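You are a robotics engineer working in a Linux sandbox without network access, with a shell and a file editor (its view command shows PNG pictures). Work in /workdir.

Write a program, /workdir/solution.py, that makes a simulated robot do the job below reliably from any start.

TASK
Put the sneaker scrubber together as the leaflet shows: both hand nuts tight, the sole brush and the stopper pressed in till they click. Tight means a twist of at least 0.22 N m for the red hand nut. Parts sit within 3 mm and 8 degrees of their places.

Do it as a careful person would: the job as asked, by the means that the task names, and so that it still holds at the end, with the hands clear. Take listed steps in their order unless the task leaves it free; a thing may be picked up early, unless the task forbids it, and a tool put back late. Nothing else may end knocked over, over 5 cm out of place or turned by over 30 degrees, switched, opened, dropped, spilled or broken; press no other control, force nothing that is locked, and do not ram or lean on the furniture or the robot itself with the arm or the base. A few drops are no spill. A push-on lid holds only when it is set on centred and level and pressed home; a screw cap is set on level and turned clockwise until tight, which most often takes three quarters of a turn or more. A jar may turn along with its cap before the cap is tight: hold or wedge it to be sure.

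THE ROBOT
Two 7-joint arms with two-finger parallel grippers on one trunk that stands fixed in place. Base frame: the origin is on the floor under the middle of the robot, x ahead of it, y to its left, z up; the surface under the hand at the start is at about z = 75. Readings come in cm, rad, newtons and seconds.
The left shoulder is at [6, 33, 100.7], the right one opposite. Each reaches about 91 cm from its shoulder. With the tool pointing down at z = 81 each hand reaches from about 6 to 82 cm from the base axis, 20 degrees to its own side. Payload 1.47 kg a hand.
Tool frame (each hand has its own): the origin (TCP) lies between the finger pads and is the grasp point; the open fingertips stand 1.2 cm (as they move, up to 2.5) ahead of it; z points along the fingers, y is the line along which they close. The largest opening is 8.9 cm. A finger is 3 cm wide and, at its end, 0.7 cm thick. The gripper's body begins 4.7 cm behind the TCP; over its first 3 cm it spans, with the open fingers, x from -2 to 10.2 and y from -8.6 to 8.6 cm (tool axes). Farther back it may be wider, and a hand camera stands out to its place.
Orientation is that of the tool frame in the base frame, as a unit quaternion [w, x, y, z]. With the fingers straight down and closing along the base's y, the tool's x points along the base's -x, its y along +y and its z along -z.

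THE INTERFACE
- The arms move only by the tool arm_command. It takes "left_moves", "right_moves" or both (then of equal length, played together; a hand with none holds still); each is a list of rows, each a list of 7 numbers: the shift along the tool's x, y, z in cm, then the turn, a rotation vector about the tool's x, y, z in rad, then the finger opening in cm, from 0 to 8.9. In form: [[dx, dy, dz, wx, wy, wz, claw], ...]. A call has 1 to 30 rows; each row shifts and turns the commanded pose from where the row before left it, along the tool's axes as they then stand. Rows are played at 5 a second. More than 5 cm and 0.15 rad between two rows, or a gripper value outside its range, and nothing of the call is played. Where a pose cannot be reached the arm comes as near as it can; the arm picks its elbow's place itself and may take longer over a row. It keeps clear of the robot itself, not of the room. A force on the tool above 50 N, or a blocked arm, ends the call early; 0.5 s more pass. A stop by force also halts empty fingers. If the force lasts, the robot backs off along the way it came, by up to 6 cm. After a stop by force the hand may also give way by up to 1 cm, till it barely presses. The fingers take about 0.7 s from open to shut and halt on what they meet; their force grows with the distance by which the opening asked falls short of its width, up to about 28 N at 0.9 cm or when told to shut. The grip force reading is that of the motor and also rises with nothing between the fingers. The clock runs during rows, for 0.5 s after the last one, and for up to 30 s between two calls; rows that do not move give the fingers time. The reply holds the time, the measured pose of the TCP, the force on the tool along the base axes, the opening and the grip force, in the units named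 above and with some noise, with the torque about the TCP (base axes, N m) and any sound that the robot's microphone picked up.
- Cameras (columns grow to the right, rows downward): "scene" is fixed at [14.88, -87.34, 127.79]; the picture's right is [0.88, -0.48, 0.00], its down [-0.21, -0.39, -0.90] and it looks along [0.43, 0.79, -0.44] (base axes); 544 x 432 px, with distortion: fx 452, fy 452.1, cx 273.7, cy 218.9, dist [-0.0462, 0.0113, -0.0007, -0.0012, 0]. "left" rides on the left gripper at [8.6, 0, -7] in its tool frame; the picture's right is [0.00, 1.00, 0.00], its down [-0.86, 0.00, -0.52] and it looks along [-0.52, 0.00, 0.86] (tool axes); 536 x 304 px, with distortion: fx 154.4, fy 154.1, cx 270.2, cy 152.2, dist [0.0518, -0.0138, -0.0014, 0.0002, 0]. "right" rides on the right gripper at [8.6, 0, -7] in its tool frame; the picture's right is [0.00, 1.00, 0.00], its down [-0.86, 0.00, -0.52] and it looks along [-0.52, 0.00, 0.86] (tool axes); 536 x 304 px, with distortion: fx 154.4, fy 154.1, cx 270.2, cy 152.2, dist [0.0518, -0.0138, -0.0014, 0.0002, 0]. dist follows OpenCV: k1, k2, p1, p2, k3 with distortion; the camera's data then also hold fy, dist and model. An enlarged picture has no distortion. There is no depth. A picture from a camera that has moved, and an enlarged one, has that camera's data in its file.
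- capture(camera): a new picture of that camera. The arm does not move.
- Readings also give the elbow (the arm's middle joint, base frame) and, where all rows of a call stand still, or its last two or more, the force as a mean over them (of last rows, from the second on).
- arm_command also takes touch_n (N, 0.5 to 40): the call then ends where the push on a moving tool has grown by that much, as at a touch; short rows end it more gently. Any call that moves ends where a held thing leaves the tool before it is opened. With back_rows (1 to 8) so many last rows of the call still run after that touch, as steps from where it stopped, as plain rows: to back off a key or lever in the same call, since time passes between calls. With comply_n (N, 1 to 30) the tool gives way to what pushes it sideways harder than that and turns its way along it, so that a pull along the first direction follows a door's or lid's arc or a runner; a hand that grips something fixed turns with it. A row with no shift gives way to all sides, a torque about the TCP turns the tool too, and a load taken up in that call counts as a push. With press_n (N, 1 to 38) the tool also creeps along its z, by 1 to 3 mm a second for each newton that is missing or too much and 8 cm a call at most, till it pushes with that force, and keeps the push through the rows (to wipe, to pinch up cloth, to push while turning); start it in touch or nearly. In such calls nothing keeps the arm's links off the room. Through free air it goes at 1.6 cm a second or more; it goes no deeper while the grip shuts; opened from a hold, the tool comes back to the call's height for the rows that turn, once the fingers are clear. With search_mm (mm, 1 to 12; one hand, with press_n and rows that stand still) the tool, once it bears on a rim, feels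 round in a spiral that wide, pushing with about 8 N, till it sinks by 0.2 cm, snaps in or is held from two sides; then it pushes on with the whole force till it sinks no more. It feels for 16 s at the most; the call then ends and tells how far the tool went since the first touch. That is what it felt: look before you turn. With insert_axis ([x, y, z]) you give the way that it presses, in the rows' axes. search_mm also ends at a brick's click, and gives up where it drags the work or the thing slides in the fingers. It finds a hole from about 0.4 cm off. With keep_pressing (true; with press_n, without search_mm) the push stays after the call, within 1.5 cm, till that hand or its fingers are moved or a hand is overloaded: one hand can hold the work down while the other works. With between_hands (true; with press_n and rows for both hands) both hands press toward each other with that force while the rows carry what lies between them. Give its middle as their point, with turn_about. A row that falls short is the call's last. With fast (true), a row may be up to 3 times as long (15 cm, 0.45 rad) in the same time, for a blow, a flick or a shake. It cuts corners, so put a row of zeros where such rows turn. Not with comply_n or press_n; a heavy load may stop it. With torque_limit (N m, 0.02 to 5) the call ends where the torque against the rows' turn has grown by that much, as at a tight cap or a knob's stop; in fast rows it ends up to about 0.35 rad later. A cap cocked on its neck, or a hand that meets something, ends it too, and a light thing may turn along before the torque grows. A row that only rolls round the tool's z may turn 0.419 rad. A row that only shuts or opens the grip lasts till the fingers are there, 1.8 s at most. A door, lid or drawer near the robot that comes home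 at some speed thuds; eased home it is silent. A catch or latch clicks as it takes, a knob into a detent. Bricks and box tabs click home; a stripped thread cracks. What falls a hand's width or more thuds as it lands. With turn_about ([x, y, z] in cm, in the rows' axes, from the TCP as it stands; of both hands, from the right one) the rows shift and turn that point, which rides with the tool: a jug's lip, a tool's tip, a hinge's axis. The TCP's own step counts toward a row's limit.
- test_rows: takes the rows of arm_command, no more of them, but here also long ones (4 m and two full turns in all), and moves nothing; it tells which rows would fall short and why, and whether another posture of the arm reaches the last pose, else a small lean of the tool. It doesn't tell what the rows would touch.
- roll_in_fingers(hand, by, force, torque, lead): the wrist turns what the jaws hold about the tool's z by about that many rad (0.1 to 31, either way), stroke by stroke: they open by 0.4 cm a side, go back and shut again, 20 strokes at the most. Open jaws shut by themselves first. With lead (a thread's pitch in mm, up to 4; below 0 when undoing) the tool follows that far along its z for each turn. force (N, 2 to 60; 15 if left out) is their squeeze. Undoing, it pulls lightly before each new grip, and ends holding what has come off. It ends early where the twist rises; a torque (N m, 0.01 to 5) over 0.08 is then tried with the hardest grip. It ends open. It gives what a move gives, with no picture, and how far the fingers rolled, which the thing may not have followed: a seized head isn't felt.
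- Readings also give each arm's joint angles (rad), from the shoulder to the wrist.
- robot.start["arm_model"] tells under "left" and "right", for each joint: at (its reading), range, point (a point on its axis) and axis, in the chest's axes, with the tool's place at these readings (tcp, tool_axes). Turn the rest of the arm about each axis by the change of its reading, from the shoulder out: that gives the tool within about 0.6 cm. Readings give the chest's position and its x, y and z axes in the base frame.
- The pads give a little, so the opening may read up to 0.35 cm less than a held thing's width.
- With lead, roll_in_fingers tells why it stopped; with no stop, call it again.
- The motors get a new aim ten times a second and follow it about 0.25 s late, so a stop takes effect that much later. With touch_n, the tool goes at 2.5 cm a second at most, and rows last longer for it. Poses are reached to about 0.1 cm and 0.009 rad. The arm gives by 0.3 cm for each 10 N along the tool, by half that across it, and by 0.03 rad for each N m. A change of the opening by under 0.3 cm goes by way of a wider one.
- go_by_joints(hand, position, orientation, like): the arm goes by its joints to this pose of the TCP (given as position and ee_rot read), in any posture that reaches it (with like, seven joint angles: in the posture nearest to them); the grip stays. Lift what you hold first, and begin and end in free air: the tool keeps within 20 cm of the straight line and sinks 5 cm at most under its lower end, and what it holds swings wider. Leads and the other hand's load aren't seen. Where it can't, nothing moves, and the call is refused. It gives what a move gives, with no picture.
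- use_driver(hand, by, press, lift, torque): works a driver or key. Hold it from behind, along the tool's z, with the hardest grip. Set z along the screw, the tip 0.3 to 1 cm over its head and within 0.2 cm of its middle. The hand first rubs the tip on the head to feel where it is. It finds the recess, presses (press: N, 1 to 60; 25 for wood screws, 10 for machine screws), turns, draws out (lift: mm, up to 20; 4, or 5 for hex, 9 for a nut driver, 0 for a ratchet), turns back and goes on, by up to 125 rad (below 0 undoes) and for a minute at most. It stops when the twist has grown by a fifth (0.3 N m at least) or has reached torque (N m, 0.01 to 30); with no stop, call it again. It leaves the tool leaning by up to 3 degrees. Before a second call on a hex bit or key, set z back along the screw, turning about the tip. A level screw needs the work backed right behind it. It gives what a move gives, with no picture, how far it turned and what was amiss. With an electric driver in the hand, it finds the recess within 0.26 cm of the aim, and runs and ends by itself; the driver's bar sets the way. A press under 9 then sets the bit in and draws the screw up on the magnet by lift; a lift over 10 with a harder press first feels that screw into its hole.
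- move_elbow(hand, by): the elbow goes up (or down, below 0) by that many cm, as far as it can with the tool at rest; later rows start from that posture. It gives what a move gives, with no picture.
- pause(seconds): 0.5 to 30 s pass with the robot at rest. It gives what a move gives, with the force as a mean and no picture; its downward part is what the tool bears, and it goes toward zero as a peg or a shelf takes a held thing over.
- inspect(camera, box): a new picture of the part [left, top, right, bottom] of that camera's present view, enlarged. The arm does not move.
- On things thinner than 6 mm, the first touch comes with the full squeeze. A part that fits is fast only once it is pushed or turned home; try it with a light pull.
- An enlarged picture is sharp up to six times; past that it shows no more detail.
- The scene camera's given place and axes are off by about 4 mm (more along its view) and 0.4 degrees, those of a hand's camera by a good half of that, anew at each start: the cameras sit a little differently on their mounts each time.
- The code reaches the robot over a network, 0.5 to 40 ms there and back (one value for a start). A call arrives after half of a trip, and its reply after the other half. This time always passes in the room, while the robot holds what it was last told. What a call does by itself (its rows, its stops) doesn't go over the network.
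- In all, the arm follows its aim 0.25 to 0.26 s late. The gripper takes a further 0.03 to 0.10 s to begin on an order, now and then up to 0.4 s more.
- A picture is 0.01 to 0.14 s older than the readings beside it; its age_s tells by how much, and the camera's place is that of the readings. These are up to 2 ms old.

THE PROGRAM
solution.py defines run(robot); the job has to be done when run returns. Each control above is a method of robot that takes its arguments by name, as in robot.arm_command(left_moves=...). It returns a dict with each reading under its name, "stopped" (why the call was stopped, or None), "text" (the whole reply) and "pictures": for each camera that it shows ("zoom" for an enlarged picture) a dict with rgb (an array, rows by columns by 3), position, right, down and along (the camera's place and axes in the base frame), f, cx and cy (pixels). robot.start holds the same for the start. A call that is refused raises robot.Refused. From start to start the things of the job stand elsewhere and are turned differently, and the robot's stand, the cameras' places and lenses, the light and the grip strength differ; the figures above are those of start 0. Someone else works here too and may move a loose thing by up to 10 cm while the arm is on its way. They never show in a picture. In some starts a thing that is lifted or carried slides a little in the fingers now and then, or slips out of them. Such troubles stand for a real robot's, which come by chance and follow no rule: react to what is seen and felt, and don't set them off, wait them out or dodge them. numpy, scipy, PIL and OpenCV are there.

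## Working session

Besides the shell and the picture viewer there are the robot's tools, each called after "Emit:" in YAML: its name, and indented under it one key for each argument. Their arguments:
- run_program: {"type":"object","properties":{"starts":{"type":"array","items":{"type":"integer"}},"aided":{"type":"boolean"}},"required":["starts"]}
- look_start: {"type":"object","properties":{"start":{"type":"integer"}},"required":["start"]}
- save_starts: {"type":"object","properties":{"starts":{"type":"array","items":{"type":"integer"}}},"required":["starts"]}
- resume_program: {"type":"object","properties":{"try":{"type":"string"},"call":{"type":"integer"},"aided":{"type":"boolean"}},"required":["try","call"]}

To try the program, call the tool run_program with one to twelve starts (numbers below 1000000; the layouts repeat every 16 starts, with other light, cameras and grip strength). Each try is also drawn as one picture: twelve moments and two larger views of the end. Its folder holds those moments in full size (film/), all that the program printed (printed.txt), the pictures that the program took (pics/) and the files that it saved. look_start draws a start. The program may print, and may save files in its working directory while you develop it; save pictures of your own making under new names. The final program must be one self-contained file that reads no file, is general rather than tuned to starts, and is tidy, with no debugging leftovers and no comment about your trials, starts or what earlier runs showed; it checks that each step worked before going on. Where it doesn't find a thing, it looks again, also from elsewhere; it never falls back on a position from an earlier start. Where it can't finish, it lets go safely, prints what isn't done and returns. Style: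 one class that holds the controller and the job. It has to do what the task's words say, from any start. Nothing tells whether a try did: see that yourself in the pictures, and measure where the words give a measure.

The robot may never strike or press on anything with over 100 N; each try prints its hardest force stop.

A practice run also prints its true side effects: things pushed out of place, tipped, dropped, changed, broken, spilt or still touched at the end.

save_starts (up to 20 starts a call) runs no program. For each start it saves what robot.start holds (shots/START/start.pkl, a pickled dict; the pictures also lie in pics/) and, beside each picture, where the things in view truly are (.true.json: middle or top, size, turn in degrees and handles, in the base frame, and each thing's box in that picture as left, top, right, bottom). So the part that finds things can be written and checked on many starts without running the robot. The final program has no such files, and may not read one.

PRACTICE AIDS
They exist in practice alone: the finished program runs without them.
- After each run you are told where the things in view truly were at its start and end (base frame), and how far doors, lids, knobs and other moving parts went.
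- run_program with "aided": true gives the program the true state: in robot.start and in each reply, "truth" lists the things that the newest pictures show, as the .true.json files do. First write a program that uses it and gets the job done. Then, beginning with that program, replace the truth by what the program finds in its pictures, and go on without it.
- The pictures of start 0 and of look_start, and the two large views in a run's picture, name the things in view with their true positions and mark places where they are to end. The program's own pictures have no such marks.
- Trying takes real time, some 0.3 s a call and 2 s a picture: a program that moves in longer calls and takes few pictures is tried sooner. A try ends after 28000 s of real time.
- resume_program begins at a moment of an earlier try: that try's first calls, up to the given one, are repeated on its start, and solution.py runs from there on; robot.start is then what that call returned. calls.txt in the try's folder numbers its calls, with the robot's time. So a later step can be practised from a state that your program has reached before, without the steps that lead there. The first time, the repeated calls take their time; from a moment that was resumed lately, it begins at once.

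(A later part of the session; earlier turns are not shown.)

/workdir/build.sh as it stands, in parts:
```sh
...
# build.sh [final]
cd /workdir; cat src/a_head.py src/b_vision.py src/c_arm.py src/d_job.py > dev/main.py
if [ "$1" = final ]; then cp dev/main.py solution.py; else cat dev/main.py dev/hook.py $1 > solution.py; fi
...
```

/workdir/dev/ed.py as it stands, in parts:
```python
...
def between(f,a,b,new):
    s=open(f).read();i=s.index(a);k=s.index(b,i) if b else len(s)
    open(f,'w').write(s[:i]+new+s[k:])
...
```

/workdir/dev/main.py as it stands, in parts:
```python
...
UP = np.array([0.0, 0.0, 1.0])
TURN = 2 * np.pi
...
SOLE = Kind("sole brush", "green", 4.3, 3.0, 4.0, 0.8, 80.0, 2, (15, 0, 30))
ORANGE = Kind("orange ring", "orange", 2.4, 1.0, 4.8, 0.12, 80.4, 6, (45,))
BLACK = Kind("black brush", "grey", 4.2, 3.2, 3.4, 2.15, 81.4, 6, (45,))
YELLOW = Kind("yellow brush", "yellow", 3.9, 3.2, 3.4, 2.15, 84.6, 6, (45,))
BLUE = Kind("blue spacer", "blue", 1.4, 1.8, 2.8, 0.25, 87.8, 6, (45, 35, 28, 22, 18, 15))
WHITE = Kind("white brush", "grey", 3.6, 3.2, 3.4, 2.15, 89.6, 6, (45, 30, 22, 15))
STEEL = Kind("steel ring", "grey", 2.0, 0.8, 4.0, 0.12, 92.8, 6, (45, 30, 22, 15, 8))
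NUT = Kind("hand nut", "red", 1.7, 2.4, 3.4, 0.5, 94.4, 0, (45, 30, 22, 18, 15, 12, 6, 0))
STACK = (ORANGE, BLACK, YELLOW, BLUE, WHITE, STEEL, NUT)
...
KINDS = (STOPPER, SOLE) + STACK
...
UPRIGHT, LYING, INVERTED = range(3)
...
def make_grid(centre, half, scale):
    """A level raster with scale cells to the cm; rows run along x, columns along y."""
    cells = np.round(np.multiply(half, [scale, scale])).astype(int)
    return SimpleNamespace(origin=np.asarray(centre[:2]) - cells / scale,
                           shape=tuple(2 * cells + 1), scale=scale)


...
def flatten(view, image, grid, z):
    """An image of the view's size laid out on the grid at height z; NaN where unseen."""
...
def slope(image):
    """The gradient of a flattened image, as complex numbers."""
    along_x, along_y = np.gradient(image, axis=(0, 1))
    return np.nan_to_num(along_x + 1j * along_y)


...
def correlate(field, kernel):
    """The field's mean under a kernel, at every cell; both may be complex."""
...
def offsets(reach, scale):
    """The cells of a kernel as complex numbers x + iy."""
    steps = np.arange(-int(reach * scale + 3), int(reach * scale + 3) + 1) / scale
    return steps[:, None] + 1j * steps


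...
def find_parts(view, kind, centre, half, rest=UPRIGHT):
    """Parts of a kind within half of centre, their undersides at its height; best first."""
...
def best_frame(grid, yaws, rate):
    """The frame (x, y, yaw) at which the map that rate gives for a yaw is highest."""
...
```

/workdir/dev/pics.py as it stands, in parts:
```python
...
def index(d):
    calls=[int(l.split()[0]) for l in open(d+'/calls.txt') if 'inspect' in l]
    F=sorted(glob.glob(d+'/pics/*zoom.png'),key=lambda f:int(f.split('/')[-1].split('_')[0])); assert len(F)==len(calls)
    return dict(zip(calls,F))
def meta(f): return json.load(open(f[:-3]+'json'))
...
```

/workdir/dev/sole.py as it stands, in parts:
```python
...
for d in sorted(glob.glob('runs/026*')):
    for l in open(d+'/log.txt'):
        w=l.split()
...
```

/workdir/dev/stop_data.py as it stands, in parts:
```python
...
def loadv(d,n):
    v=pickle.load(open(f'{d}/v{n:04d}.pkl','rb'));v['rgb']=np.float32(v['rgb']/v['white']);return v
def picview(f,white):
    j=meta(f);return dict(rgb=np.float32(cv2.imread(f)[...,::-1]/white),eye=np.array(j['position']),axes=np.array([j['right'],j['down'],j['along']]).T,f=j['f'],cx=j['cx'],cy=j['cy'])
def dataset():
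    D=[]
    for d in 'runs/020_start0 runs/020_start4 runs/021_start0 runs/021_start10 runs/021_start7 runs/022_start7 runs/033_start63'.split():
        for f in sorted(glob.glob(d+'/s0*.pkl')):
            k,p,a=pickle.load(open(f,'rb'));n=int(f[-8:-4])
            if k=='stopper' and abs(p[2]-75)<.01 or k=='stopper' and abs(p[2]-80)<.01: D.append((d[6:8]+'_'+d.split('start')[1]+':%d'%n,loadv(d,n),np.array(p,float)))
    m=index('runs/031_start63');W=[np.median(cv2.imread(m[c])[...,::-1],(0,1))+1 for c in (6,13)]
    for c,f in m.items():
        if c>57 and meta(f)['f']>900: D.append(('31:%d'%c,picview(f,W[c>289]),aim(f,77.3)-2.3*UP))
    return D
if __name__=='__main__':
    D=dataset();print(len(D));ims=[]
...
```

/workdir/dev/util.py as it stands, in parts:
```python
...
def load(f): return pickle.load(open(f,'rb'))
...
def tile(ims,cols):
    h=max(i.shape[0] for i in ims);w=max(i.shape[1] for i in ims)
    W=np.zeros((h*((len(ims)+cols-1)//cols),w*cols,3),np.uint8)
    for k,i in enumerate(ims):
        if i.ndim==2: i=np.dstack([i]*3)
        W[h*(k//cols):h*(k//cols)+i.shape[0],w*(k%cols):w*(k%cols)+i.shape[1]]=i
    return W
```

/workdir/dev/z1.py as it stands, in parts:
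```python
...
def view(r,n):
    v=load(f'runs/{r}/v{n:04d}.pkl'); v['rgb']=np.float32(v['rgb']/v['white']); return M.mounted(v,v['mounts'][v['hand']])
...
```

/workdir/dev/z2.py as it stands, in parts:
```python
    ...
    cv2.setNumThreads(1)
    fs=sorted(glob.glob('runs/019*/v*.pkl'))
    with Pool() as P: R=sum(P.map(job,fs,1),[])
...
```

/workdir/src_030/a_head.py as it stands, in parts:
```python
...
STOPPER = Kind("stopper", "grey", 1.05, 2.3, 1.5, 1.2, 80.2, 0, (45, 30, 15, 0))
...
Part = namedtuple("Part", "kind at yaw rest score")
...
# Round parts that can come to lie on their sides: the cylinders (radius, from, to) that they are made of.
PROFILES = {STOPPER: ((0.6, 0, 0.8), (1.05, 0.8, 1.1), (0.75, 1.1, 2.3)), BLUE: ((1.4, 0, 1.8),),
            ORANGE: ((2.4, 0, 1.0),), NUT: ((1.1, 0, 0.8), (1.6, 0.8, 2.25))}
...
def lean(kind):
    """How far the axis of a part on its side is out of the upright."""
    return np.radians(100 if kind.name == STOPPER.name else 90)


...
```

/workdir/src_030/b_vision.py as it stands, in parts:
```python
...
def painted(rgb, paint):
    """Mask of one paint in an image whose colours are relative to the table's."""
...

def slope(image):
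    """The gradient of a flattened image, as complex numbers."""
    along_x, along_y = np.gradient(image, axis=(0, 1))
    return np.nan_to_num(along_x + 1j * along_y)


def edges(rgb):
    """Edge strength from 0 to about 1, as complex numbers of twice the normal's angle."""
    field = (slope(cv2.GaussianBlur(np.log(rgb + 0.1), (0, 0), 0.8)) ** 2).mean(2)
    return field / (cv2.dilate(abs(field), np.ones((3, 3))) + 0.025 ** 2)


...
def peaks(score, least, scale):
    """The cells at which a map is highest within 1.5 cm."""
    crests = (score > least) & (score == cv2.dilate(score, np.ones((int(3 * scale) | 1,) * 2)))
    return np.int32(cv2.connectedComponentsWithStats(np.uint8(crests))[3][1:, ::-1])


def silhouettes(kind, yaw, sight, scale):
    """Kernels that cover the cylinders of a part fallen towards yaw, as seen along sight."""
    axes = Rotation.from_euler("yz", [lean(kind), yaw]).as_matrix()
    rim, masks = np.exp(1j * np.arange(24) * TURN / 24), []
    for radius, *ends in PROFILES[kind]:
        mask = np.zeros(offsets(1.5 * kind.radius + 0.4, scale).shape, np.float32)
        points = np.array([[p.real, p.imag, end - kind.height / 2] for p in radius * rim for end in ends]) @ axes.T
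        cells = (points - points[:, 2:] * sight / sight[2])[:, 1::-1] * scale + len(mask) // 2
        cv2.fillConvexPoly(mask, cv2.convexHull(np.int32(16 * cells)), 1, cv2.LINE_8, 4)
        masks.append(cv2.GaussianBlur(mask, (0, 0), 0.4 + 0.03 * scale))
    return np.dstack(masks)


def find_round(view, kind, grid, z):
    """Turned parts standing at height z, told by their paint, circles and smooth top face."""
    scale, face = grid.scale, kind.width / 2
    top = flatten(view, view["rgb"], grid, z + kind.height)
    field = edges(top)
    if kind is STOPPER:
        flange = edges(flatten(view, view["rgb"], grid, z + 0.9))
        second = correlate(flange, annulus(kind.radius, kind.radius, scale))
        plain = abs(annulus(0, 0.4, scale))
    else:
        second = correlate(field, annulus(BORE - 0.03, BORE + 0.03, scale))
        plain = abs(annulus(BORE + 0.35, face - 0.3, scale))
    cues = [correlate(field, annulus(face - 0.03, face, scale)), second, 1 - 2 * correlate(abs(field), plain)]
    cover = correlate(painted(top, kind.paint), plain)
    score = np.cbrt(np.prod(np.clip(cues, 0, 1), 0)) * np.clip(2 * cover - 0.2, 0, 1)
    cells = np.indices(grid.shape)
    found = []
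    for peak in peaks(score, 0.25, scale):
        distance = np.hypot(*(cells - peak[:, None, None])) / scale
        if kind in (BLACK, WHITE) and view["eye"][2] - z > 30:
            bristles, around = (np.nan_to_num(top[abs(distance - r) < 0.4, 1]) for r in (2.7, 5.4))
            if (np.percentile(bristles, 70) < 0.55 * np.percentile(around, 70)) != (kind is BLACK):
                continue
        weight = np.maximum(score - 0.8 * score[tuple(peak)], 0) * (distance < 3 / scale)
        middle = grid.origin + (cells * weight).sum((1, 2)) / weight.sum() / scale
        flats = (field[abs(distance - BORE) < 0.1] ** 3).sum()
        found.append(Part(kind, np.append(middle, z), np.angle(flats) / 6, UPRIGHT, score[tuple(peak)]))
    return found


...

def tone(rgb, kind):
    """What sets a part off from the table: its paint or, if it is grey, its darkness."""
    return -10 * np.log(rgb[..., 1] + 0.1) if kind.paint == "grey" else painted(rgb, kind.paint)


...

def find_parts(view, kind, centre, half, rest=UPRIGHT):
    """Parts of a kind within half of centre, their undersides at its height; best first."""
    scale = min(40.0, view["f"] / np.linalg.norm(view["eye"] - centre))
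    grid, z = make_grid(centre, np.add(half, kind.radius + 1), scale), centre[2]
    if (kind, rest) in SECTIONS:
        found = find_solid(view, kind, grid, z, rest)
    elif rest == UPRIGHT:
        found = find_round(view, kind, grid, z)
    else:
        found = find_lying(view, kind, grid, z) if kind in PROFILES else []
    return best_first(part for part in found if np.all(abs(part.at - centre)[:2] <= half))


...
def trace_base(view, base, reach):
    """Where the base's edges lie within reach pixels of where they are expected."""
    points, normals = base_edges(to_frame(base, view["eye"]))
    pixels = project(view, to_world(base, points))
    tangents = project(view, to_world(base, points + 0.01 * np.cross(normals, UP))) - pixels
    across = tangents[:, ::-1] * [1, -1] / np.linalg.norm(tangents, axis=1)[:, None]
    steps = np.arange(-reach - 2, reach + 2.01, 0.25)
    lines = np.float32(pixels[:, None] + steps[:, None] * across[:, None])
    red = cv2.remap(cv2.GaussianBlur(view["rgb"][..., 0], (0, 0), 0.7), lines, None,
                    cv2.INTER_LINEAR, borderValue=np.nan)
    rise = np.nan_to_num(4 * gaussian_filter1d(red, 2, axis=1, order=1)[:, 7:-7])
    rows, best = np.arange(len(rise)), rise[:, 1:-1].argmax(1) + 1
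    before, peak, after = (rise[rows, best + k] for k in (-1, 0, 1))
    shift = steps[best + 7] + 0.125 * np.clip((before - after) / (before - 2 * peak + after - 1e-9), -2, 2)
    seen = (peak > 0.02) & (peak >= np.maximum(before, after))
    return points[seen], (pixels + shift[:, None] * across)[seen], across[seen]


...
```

View /workdir/m1.png

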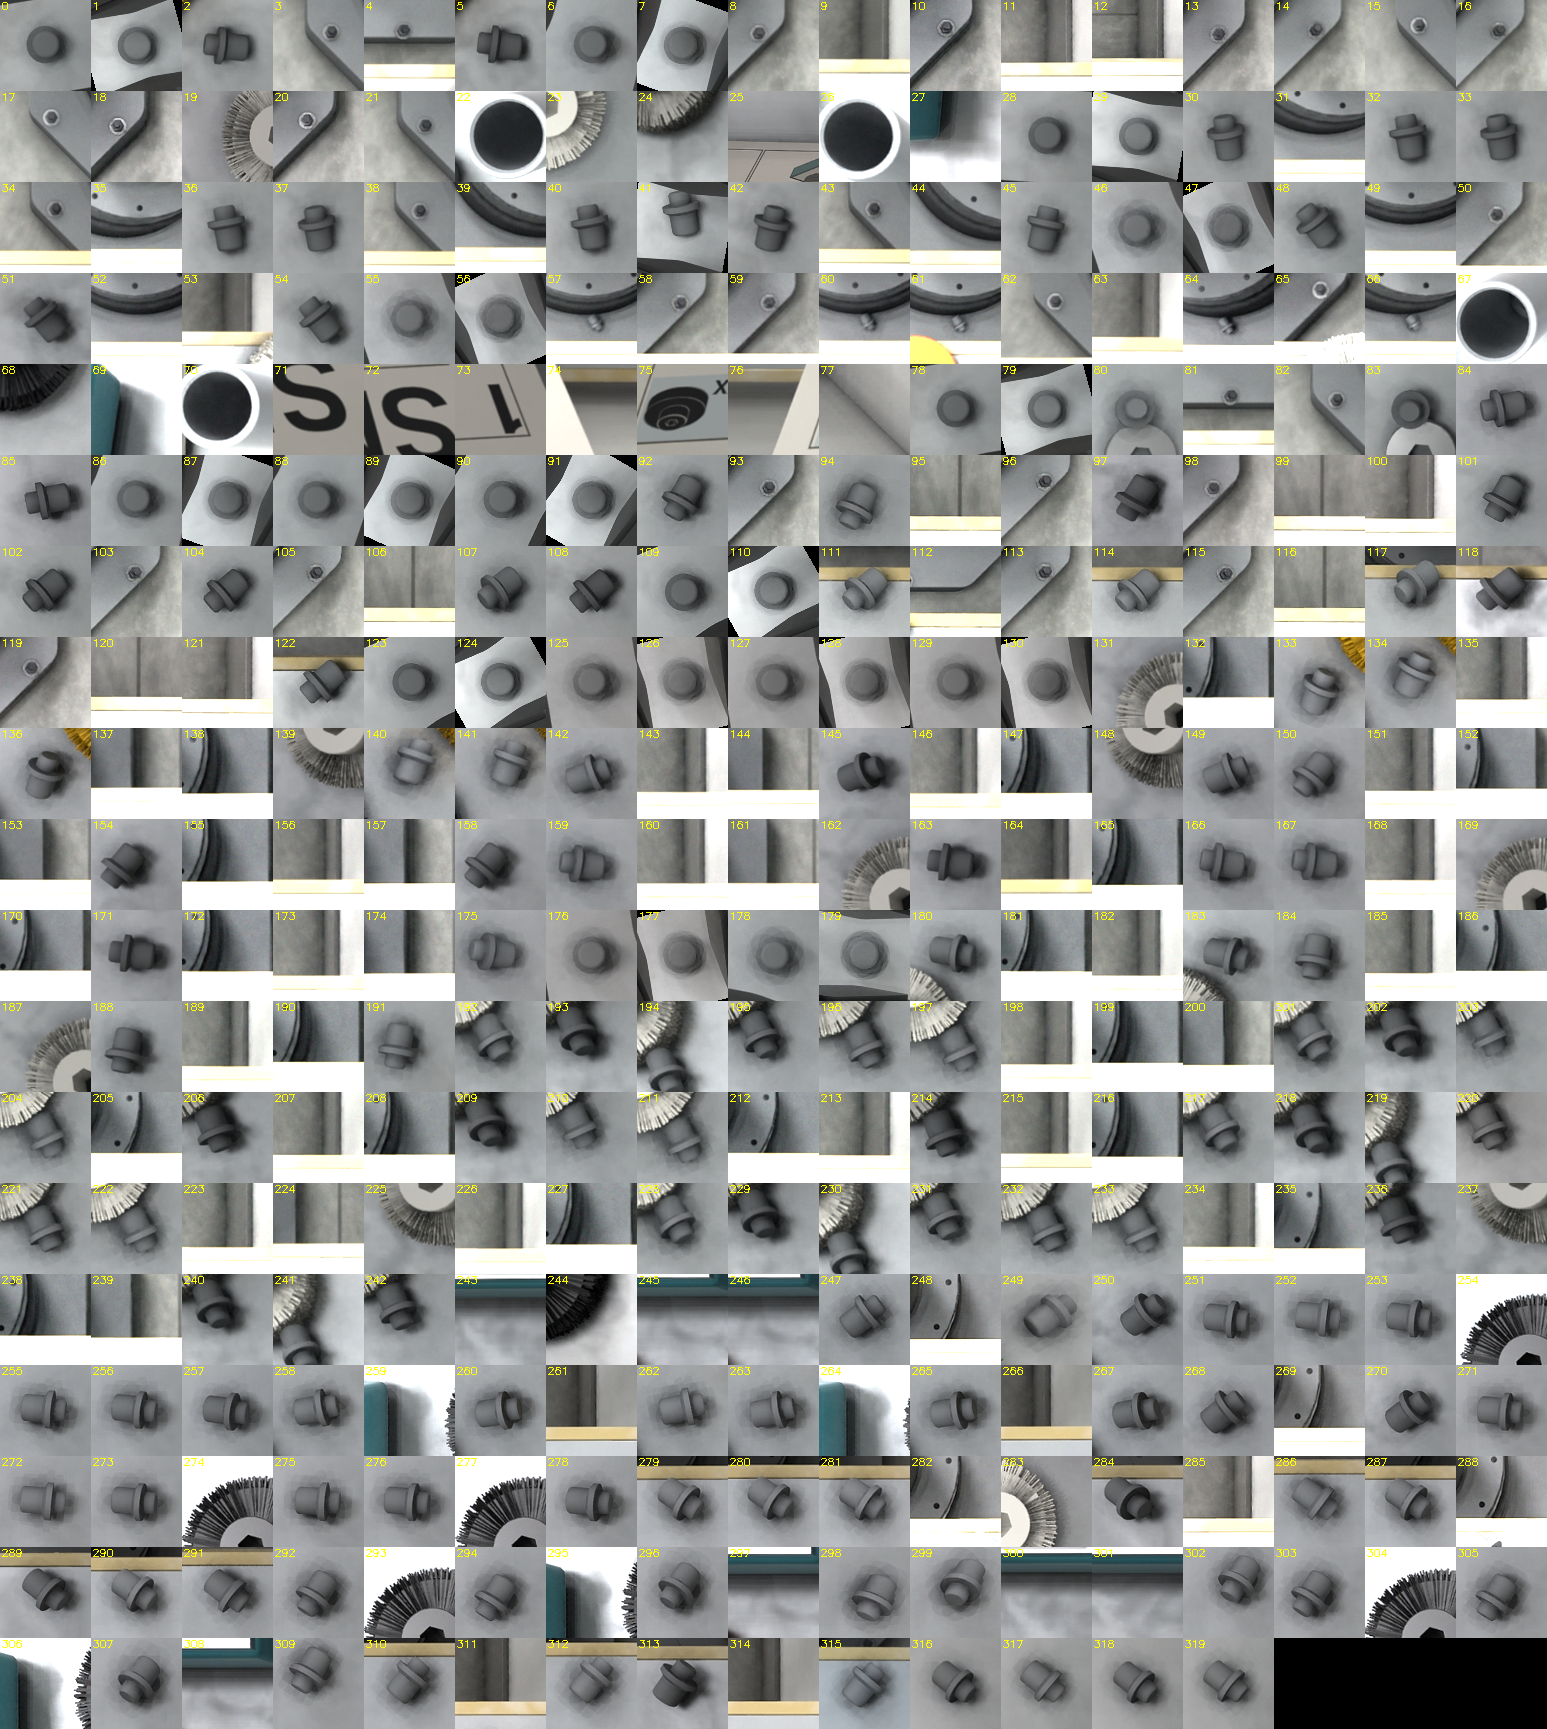

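```bash
cd /workdir; cat > dev/stop_fit.py <<'EOF'
from dev.stop_data import *
POS=[2,5,30,32,33,36,37,40,41,42,45,48,51,54,84,85,92,94,97,101,102,104,107,108,111,114,117,118,122,133,134,136,140,141,142,145,149,150,154,158,159,163,166,167,171,175,180,183,184,188,191,247,249,250,251,252,253,255,256,257,258,260,262,263,265,267,268,270,271,272,273,275,276,278,279,280,281,284,286,287,289,290,291,292,294,296,298,299,302,303,305,307,309,310,312,313,315,316,317,318,319]
HARD=[192,193,194,195,196,197,201,202,203,204,206,209,210,211,214,217,218,219,220,221,222,228,229,230,231,232,233,236,240,241,242]
UPR=[0,1,6,7,28,29,46,47,55,56,78,79,80,83,86,87,88,89,90,91,109,110,123,124,125,126,127,128,129,130,176,177,178,179]
P0=dict(lean=100,a=.62,b=.25,halo=.35,hs=.5,fine=.04,coarse=.25,grow=.2,r0=.6,r1=1.05,r2=.75,r3=.75,z1=.8,z2=1.1,h=2.3,z0=0.)
def portrait(yaw,sight,scale,P):
    axes=Rotation.from_euler("yz",[np.radians(P['lean']),yaw]).as_matrix()
    n=len(offsets(1.5*1.05+.4,scale));k=3
    normals=np.array([[np.cos(a),np.sin(a),0] for a in np.arange(25)*TURN/24])@axes.T
    im=np.zeros((k*n,k*n),np.float32);near=1 if axes[:,2]@sight<0 else -1
    for ra,rb,*ends in [(P['r0'],P['r0'],P['z0'],P['z1']),(P['r1'],P['r1'],P['z1'],P['z2']),(P['r2'],P['r3'],P['z2'],P['h'])][::near]:
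        pts=np.array([r*normals+(e-1.15)*axes[:,2] for r,e in zip((ra,rb),ends)])
        cells=np.int32(16*((pts-pts[...,2:]*sight/sight[2])[...,1::-1]*scale*k+k*n//2))
        cv2.fillConvexPoly(im,cv2.convexHull(cells.reshape(-1,2)),P['a']+P['b']*near*axes[2,2],cv2.LINE_8,4)
        for i in np.flatnonzero(normals[:24]@sight<0):
            cv2.fillConvexPoly(im,cv2.convexHull(cells[:,i:i+2].reshape(-1,2)),P['a']+P['b']*normals[i:i+2,2].mean(),cv2.LINE_8,4)
    m=cv2.resize(np.float32(im>0),(n,n),interpolation=cv2.INTER_AREA);im=cv2.resize(im,(n,n),interpolation=cv2.INTER_AREA)
    return im+(1-m)*(1-P['halo']*2*cv2.GaussianBlur(m,(0,0),P['hs']*scale)),np.clip(3*cv2.GaussianBlur(m,(0,0),P['grow']*scale),0,1)
def detail(im,scale,P):
    im=np.log(np.maximum(im,0)+.1);return cv2.GaussianBlur(im,(0,0),.3+P['fine']*scale)-cv2.GaussianBlur(im,(0,0),P['coarse']*scale)
def match(v,p,P,yaws=None,half=1.2):
    scale=min(20,v['f']/np.linalg.norm(v['eye']-p));mid=p+1.05*UP;patch=make_grid(mid,1.6+half,scale)
    d=detail(np.nan_to_num(flatten(v,v['rgb'],patch,mid[2])[...,1],nan=1),scale,P)
    def rate(yaw):
        t,m=portrait(yaw,mid-v['eye'],scale,P);t=detail(t,scale,P)
        return correlate(d,t*m)*abs(t*m).sum()/np.sqrt((correlate(d*d,m)+.01**2)*m.sum()*(t*t*m).sum())
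    return best_frame(patch,np.arange(0,TURN,.124) if yaws is None else yaws,rate)
def report(D,P):
    R=[match(v,p,P) for n,v,p in D];S=np.array([r[0] for r in R]);NEG=[i for i in range(len(D)) if i not in POS+HARD+UPR]
    for n,I in (('pos',POS),('hard',HARD),('upright',UPR),('neg',NEG)): print(n,len(I),np.percentile(S[I],[0,5,25,50,75,95,100]))
    return R
if __name__=='__main__':
    D=dataset();t=time.time();R=report(D,P0);print(time.time()-t)
    P=dict(P0);T=POS[::2]
    def f(P): return np.mean([match(D[i][1],np.append(R[i][1][:2],D[i][2][2]),P,R[i][1][2]+np.array([-.05,.05]),.5)[0] for i in T])
    step=dict(lean=3,a=.05,b=.05,halo=.07,hs=.1,r0=.03,r1=.03,r2=.03,r3=.03,z1=.03,z2=.03,h=.04,z0=.04);best=f(P)
    for it in range(5):
        for k,s in step.items():
            for sg in (1,-1):
                Q=dict(P);Q[k]+=sg*s;c=f(Q)
                if c>best: best,P=c,Q;break
        print(round(best,3),{k:round(x,2) for k,x in P.items()},flush=True)
    report(D,P)
EOF
timeout 560 python3 -m dev.stop_fit
```

```text
pos 101 [0.431 0.484 0.551 0.635 0.672 0.732 0.781]
hard 31 [0.593 0.597 0.654 0.672 0.708 0.729 0.735]
upright 34 [0.456 0.468 0.493 0.51  0.523 0.544 0.562]
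neg 154 [0.33  0.369 0.435 0.47  0.508 0.553 0.578]
56.14828538894653
0.684 {'lean': 97, 'a': 0.57, 'b': 0.25, 'halo': 0.35, 'hs': 0.5, 'fine': 0.04, 'coarse': 0.25, 'grow': 0.2, 'r0': 0.57, 'r1': 1.05, 'r2': 0.72, 'r3': 0.72, 'z1': 0.77, 'z2': 1.07, 'h': 2.34, 'z0': 0.04}
0.708 {'lean': 100, 'a': 0.57, 'b': 0.3, 'halo': 0.35, 'hs': 0.6, 'fine': 0.04, 'coarse': 0.25, 'grow': 0.2, 'r0': 0.54, 'r1': 1.02, 'r2': 0.72, 'r3': 0.69, 'z1': 0.74, 'z2': 1.07, 'h': 2.34, 'z0': 0.08}
0.71 {'lean': 100, 'a': 0.57, 'b': 0.3, 'halo': 0.35, 'hs': 0.5, 'fine': 0.04, 'coarse': 0.25, 'grow': 0.2, 'r0': 0.51, 'r1': 1.02, 'r2': 0.72, 'r3': 0.69, 'z1': 0.74, 'z2': 1.07, 'h': 2.34, 'z0': 0.08}
0.71 {'lean': 100, 'a': 0.57, 'b': 0.3, 'halo': 0.35, 'hs': 0.5, 'fine': 0.04, 'coarse': 0.25, 'grow': 0.2, 'r0': 0.51, 'r1': 1.02, 'r2': 0.72, 'r3': 0.69, 'z1': 0.74, 'z2': 1.07, 'h': 2.34, 'z0': 0.08}
0.71 {'lean': 100, 'a': 0.57, 'b': 0.3, 'halo': 0.35, 'hs': 0.5, 'fine': 0.04, 'coarse': 0.25, 'grow': 0.2, 'r0': 0.51, 'r1': 1.02, 'r2': 0.72, 'r3': 0.69, 'z1': 0.74, 'z2': 1.07, 'h': 2.34, 'z0': 0.08}
pos 101 [0.59  0.619 0.676 0.73  0.753 0.786 0.826]
hard 31 [0.616 0.63  0.693 0.721 0.741 0.753 0.755]
upright 34 [0.465 0.466 0.488 0.506 0.513 0.536 0.552]
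neg 154 [0.319 0.391 0.445 0.482 0.511 0.557 0.584]
```

```bash
cd /workdir; cat > dev/stop_fit2.py <<'EOF'
import dev.stop_fit as F
from dev.stop_fit import *
from multiprocessing import Pool
B=dict(P0,a=.57,b=.3,r0=.53,r1=1.03,r2=.72,r3=.72,z1=.75,z2=1.07,h=2.32,z0=.08,eps=.02,mode='grad')
def det(im,scale,P):
    im=np.log(np.maximum(im,0)+.1);f=cv2.GaussianBlur(im,(0,0),.3+P['fine']*scale)
    if P['coarse']: f=f-cv2.GaussianBlur(im,(0,0),P['coarse']*scale)
    g=slope(f) if P['mode']=='grad' else f
    return g/(abs(g)+P['eps'])
def match(v,p,P,yaws=None,half=1.2):
    scale=min(20,v['f']/np.linalg.norm(v['eye']-p));mid=p+1.05*UP;patch=make_grid(mid,1.6+half,scale)
    d=det(np.nan_to_num(flatten(v,v['rgb'],patch,mid[2])[...,1],nan=1),scale,P)
    def rate(yaw):
        t,m=portrait(yaw,mid-v['eye'],scale,P);t=det(t,scale,P)
        if not P['grow']: return correlate(d,t)
        return correlate(d,t*m)*abs(t*m).sum()/np.sqrt((correlate(abs(d)**2,m)+.05**2)*m.sum()*(abs(t)**2*m).sum())
    return best_frame(patch,np.arange(0,TURN,.124) if yaws is None else yaws,rate)
_p=portrait
def portrait(y,s,sc,P): return _p(y,s,sc,dict(P,grow=P['grow'] or .2))
D=dataset();NEG=[i for i in range(len(D)) if i not in POS+HARD+UPR]
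def one(ch):
    P=dict(B,**ch);g=lambda I:np.array([match(*D[i][1:],P)[0] for i in I])
    a,b,c=g(POS[::2]),g(NEG[::3]),g(UPR[::3])
    print(ch,'pos',np.percentile(a,[0,10,50]),'neg',np.percentile(b,[50,90,100]),'upr',np.percentile(c,[50,100]),'ratio %.2f'%(np.percentile(a,5)/np.percentile(b,95)),flush=True)
if __name__=='__main__':
    cv2.setNumThreads(1)
    with Pool(2) as p: p.map(one,eval(sys.argv[1]),1)
EOF
timeout 560 python3 -m dev.stop_fit2 "[dict(),dict(coarse=0),dict(coarse=.12),dict(eps=.1),dict(mode='dog',eps=.1),dict(mode='dog',eps=.05,coarse=.12),dict(grow=0),dict(grow=0,halo=0),dict(grow=0,halo=0,coarse=.12,eps=.01),dict(halo=0),dict(grow=.1),dict(fine=.025,coarse=.12)]"
```

```text
{'coarse': 0} pos [0.554 0.616 0.736] neg [0.387 0.495 0.537] upr [0.417 0.454] ratio 1.13
{} pos [0.527 0.597 0.694] neg [0.352 0.443 0.485] upr [0.355 0.38 ] ratio 1.17
{'coarse': 0.12} pos [0.385 0.476 0.601] neg [0.357 0.436 0.453] upr [0.338 0.404] ratio 1.01
{'eps': 0.1} pos [0.495 0.563 0.691] neg [0.397 0.48  0.519] upr [0.366 0.401] ratio 1.07
{'mode': 'dog', 'eps': 0.1} pos [0.584 0.637 0.732] neg [0.473 0.514 0.564] upr [0.458 0.505] ratio 1.14
{'mode': 'dog', 'eps': 0.05, 'coarse': 0.12} pos [0.501 0.564 0.681] neg [0.381 0.435 0.492] upr [0.368 0.424] ratio 1.12
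{'grow': 0} pos [0.312 0.352 0.419] neg [0.175 0.209 0.227] upr [0.178 0.191] ratio 1.51
{'grow': 0, 'halo': 0} pos [0.136 0.158 0.231] neg [0.2   0.225 0.295] upr [0.142 0.178] ratio 0.60
{'grow': 0, 'halo': 0, 'coarse': 0.12, 'eps': 0.01} pos [0.135 0.177 0.252] neg [0.2   0.241 0.257] upr [0.147 0.203] ratio 0.66
{'halo': 0} pos [0.316 0.341 0.444] neg [0.369 0.412 0.481] upr [0.329 0.369] ratio 0.78
{'grow': 0.1} pos [0.552 0.6   0.716] neg [0.379 0.457 0.513] upr [0.373 0.393] ratio 1.16
{'fine': 0.025, 'coarse': 0.12} pos [0.338 0.417 0.546] neg [0.322 0.387 0.422] upr [0.317 0.365] ratio 0.99
```

```bash
cd /workdir; sed -i "s/eps=.02,mode='grad')/eps=.02,mode='grad',grow=0)/" dev/stop_fit2.py; timeout 560 python3 -m dev.stop_fit2 "[dict(coarse=0),dict(coarse=0,eps=.01),dict(coarse=.4),dict(coarse=.17),dict(eps=.01),dict(eps=.005),dict(eps=.002),dict(halo=.45),dict(halo=.28),dict(hs=.3),dict(mode='dog',eps=.02),dict(fine=.06,eps=.01),dict(fine=.025,eps=.01),dict(coarse=0,eps=.005)]"
```

```text
{'coarse': 0, 'eps': 0.01} pos [0.317 0.494 0.555] neg [0.244 0.325 0.367] upr [0.326 0.407] ratio 1.27
{'coarse': 0} pos [0.301 0.43  0.476] neg [0.21  0.279 0.31 ] upr [0.275 0.324] ratio 1.31
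{'coarse': 0.17} pos [0.258 0.327 0.405] neg [0.177 0.203 0.237] upr [0.154 0.167] ratio 1.39
{'coarse': 0.4} pos [0.321 0.35  0.401] neg [0.164 0.204 0.24 ] upr [0.208 0.239] ratio 1.61
{'eps': 0.01} pos [0.336 0.385 0.439] neg [0.188 0.215 0.227] upr [0.21 0.22] ratio 1.61
{'eps': 0.005} pos [0.329 0.369 0.438] neg [0.193 0.223 0.227] upr [0.22  0.234] ratio 1.56
{'eps': 0.002} pos [0.3   0.348 0.403] neg [0.198 0.221 0.238] upr [0.218 0.243] ratio 1.34
{'halo': 0.45} pos [0.271 0.308 0.351] neg [0.156 0.188 0.202] upr [0.178 0.188] ratio 1.54
{'halo': 0.28} pos [0.295 0.33  0.427] neg [0.193 0.223 0.246] upr [0.176 0.193] ratio 1.39
{'hs': 0.3} pos [0.271 0.309 0.35 ] neg [0.167 0.197 0.218] upr [0.173 0.195] ratio 1.45
{'mode': 'dog', 'eps': 0.02} pos [0.346 0.384 0.424] neg [0.229 0.318 0.545] upr [0.326 0.383] ratio 1.10
{'fine': 0.06, 'eps': 0.01} pos [0.349 0.406 0.452] neg [0.203 0.246 0.268] upr [0.233 0.243] ratio 1.46
{'fine': 0.025, 'eps': 0.01} pos [0.307 0.352 0.415] neg [0.173 0.198 0.208] upr [0.182 0.199] ratio 1.62
{'coarse': 0, 'eps': 0.005} pos [0.317 0.539 0.618] neg [0.27  0.372 0.413] upr [0.369 0.478] ratio 1.22
```

```bash
cd /workdir; cat > dev/lie_data.py <<'EOF'
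from dev.stop_data import *
def dataset2():
    D=[]
    for d in sorted(glob.glob('runs/019*')+glob.glob('runs/02[0-2]*')):
        if not os.path.exists(d+'/log.txt'): continue
        L={int(m[1]):m[0] for m in re.finditer(r'#(\d+) +spot .*',open(d+'/log.txt').read())}
        for f in sorted(glob.glob(d+'/s0*.pkl')):
            k,p,a=pickle.load(open(f,'rb'));n=int(f[-8:-4])
            if k in('hand nut','blue spacer','orange ring') and p[2] in (75,80) and ('LYING' in L[n] or 'NONE' in L[n]): D.append((d[6:8]+'_'+d.split('start')[1]+':%d'%n,loadv(d,n),np.array(p,float),[q for q in KINDS if q.name==k][0]))
    m=index('runs/031_start700004');W=np.median(cv2.imread(m[6])[...,::-1],(0,1))+1
    for c,f in list(m.items())[-12:]:
        if meta(f)['f']>900: D.append(('31:%d'%c,picview(f,W),aim(f,76.8)-1.8*UP,BLUE))
    return D
def sheet(D,cols=15):
    ims=[];R=[]
    for i,(n,v,p,k) in enumerate(D):
        im=np.nan_to_num(flatten(v,v['rgb'],make_grid(p,3,16),p[2]+k.radius));im=np.uint8(np.clip(im/np.median(im)*150,0,255))[...,::-1].copy()
        u,l=[find_parts(v,k,p,2,r)[:1] for r in (UPRIGHT,LYING)];R.append((u,l))
        cv2.putText(im,str(i),(1,9),0,.35,(0,255,255))
        if u: cv2.putText(im,'U%d'%(100*u[0].score),(64,10),0,.4,(255,0,255))
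        if l:
            c=(l[0].at-p)[1::-1]*16+48;cv2.line(im,tuple(map(int,c)),tuple(map(int,c+35*np.array([np.sin(l[0].yaw),np.cos(l[0].yaw)]))),(0,255,0));cv2.putText(im,'%d'%(100*l[0].score),(1,94),0,.45,(0,255,0) if l[0].score>.45 else (0,0,255))
        ims.append(im)
    cv2.imwrite('m1.png',tile(ims,cols));return R
if __name__=='__main__':
    D=dataset2();print(len(D));sheet(D)
EOF
python3 -m dev.lie_data
```

```text
76
```

View /workdir/m1.png

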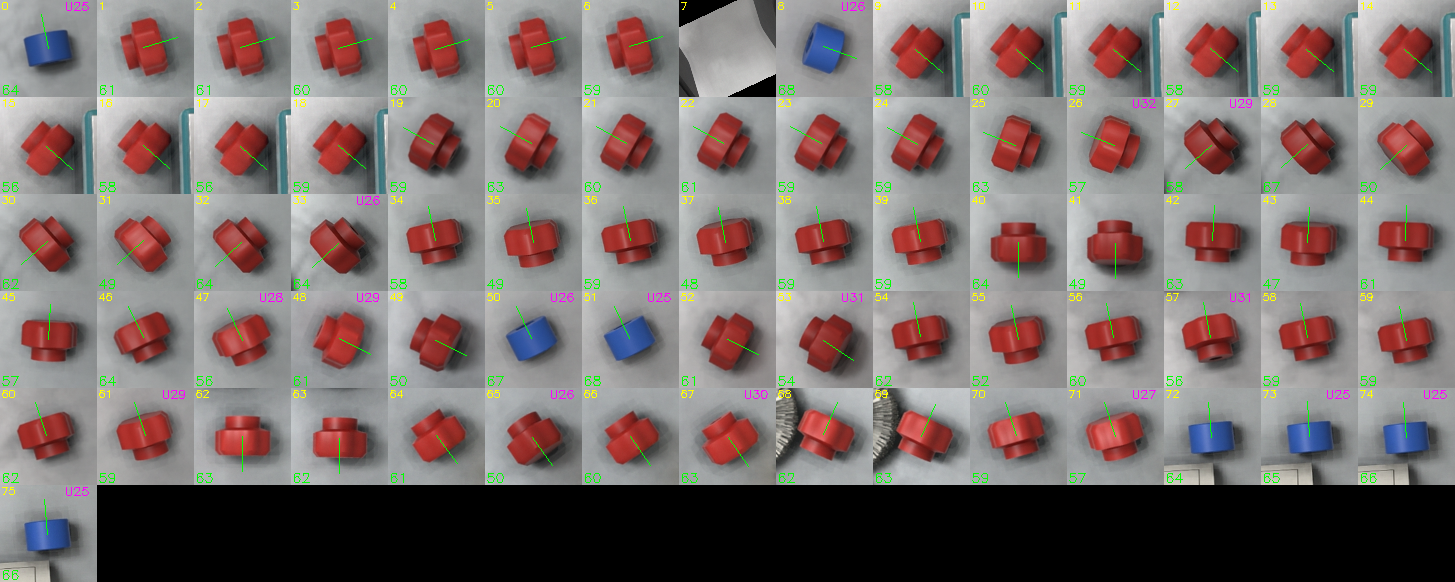

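```bash
cd /workdir; python3 - <<'EOF'
from dev.ed import *
V='src/b_vision.py'
between(V,'def silhouettes(','def find_round(','''def relief(image, scale):
    """The ways in which an image's finer shading rises, as complex numbers up to 1 in size."""
    rise = slope(blur(image, 0.3 + 0.035 * scale) - blur(image, 0.33 * scale))
    return rise / (abs(rise) + 0.01)


def portrait(kind, yaw, sight, scale):
    """A part fallen towards yaw, as seen along sight: the cells that it covers, and its light and shadow."""
    axes = Rotation.from_euler("yz", [lean(kind), yaw]).as_matrix()
    axis, angles = axes[:, 2], np.linspace(0, TURN, 25)
    normals = np.column_stack([np.cos(angles), np.sin(angles)]) @ axes.T[:2]
    size, near = len(offsets(1.5 * kind.radius + 0.4, scale)), 1 if axis @ sight < 0 else -1
    canvas = np.zeros((3 * size, 3 * size, 2), np.float32)
    for radius, *ends in PROFILES[kind][::near]:
        rims = np.array([radius * normals + (end - kind.height / 2) * axis for end in ends])
        cells = np.int32(16 * ((rims - rims[..., 2:] * sight / sight[2])[..., 1::-1] * 3 * scale + len(canvas) // 2))
        strips = [(cells[:, i:i + 2], normals[i:i + 2].mean(0)) for i in np.flatnonzero(normals[:-1] @ sight < 0)]
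        for corners, normal in [(cells, near * axis)] + strips:
            cv2.fillConvexPoly(canvas, cv2.convexHull(np.vstack(corners)), (1, 0.57 + 0.3 * normal[2]), shift=4)
    cover, light = cv2.split(cv2.resize(canvas, (size, size), interpolation=cv2.INTER_AREA))
    return cover, light + (1 - cover) * (1 - 0.7 * blur(cover, 0.5 * scale))


''')
between(V,'def tone(','def find_parts(','''def tone(kind, paint, light):
    """What sets a part off from the table: its paint or, if it is grey, its darkness."""
    return -np.log(np.nan_to_num(light, nan=1.0) + 0.1) if kind.paint == "grey" else paint


def find_lying(view, kind, grid, z):
    """Parts on their sides at height z, told by their portraits; the yaw is where the top points."""
    def paint_and_tone(raster):
        rgb = flatten(view, view["rgb"], raster, level)
        paint = painted(rgb, kind.paint)
        return paint, tone(kind, paint, rgb[..., 1])

    scale, level, grey = min(grid.scale, 21 / kind.radius), z + kind.radius, kind.paint == "grey"
    blots = cv2.morphologyEx(blur(paint_and_tone(grid)[1], 0.4 * kind.radius * grid.scale), cv2.MORPH_TOPHAT,
                             np.ones((int(4 * kind.radius * grid.scale) | 1,) * 2))
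    found = []
    for peak in peaks(blots, 0.06 if grey else 0.3, grid.scale):
        middle = np.append(grid.origin + peak / grid.scale, level)
        patch = make_grid(middle, 1.5 * kind.radius + 1.4, scale)
        paint, seen = paint_and_tone(patch)
        field = relief(seen, scale) * (1.6 if grey else 1.0)

        def rate(yaw):
            cover, light = portrait(kind, yaw, middle - view["eye"], scale)
            return correlate(field, relief(tone(kind, cover, light), scale)) * correlate(paint, cover)

        score, frame = best_frame(patch, np.arange(0, TURN, 2.6 / scale / kind.radius), rate)
        found.append(Part(kind, np.append(frame[:2], z), frame[2], LYING, score))
    return [part for part in found if part.score > 0.35]


''')
sub(V,('def slope(image):','''def blur(image, sigma):
    return cv2.GaussianBlur(image, (0, 0), sigma)


def slope(image):'''),
('slope(cv2.GaussianBlur(np.log(rgb + 0.1), (0, 0), 0.8))','slope(blur(np.log(rgb + 0.1), 0.8))'),
('''cv2.remap(cv2.GaussianBlur(view["rgb"][..., 0], (0, 0), 0.7), lines, None,
                    cv2.INTER_LINEAR, borderValue=np.nan)''','cv2.remap(blur(view["rgb"][..., 0], 0.7), lines, None, cv2.INTER_LINEAR, borderValue=np.nan)'))
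sub('src/a_head.py',('((0.6, 0, 0.8), (1.05, 0.8, 1.1), (0.75, 1.1, 2.3))','((0.53, 0.08, 0.75), (1.03, 0.75, 1.07), (0.72, 1.07, 2.32))'))
EOF
./build.sh; awk 'length>120' src/*.py; cat > dev/z13.py <<'EOF'
from dev.lie_data import *
from dev.stop_fit import POS,HARD,UPR
D=[(*x,STOPPER) for x in dataset()];NEG=[i for i in range(len(D)) if i not in POS+HARD+UPR]
def stat(n,R): print(n,len(R),'lying',np.percentile([l[0].score if l else 0 for u,l in R],[0,5,50,95,100]),'upright',np.percentile([u[0].score if u else 0 for u,l in R],[0,5,50,95,100]),'min/max diff',np.percentile([(l[0].score if l else 0)-(u[0].score if u else 0) for u,l in R],[0,100]),flush=True)
t=time.time()
stat('neg',sheet([D[i] for i in NEG[::2]]));stat('upr',sheet([D[i] for i in UPR]));print(time.time()-t)
U={}
for d in sorted(glob.glob('runs/018*')):
    for f in sorted(glob.glob(d+'/s0*.pkl')):
        k,p,a=pickle.load(open(f,'rb'))
        if k in('hand nut','blue spacer','orange ring','stopper') and p[2]==75 and a[0]>3: U.setdefault(k,[]).append(('',loadv(d,int(f[-8:-4])),np.array(p,float),[q for q in KINDS if q.name==k][0]))
for k in U: stat('upright '+k,sheet(U[k]))
D2=dataset2();A=[D[i] for i in POS+HARD[::4]];R=sheet(A+D2[::2]);stat('pos',R[:len(A)]);stat('painted',R[len(A):])
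EOF
timeout 570 python3 -m dev.z13
```

```text
neg 77 lying [0.    0.    0.    0.    0.379] upright [0.    0.    0.    0.303 0.339] min/max diff [-0.339  0.362]
upr 34 lying [0.    0.    0.    0.383 0.404] upright [0.423 0.436 0.568 0.617 0.631] min/max diff [-0.631 -0.084]
155.34090542793274
upright stopper 7 lying [0.    0.    0.    0.261 0.373] upright [0.575 0.577 0.601 0.631 0.643] min/max diff [-0.643 -0.229]
upright orange ring 14 lying [0. 0. 0. 0. 0.] upright [0.675 0.68  0.703 0.727 0.744] min/max diff [-0.744 -0.675]
upright blue spacer 14 lying [0. 0. 0. 0. 0.] upright [0.637 0.639 0.657 0.676 0.679] min/max diff [-0.679 -0.637]
upright hand nut 20 lying [0.41  0.412 0.416 0.425 0.431] upright [0.79  0.804 0.853 0.922 0.932] min/max diff [-0.522 -0.358]
pos 109 lying [0.37  0.538 0.665 0.72  0.781] upright [0.    0.104 0.314 0.405 0.469] min/max diff [0.022 0.688]
painted 38 lying [0.53  0.537 0.574 0.637 0.653] upright [0.    0.    0.    0.271 0.323] min/max diff [0.297 0.628]
```

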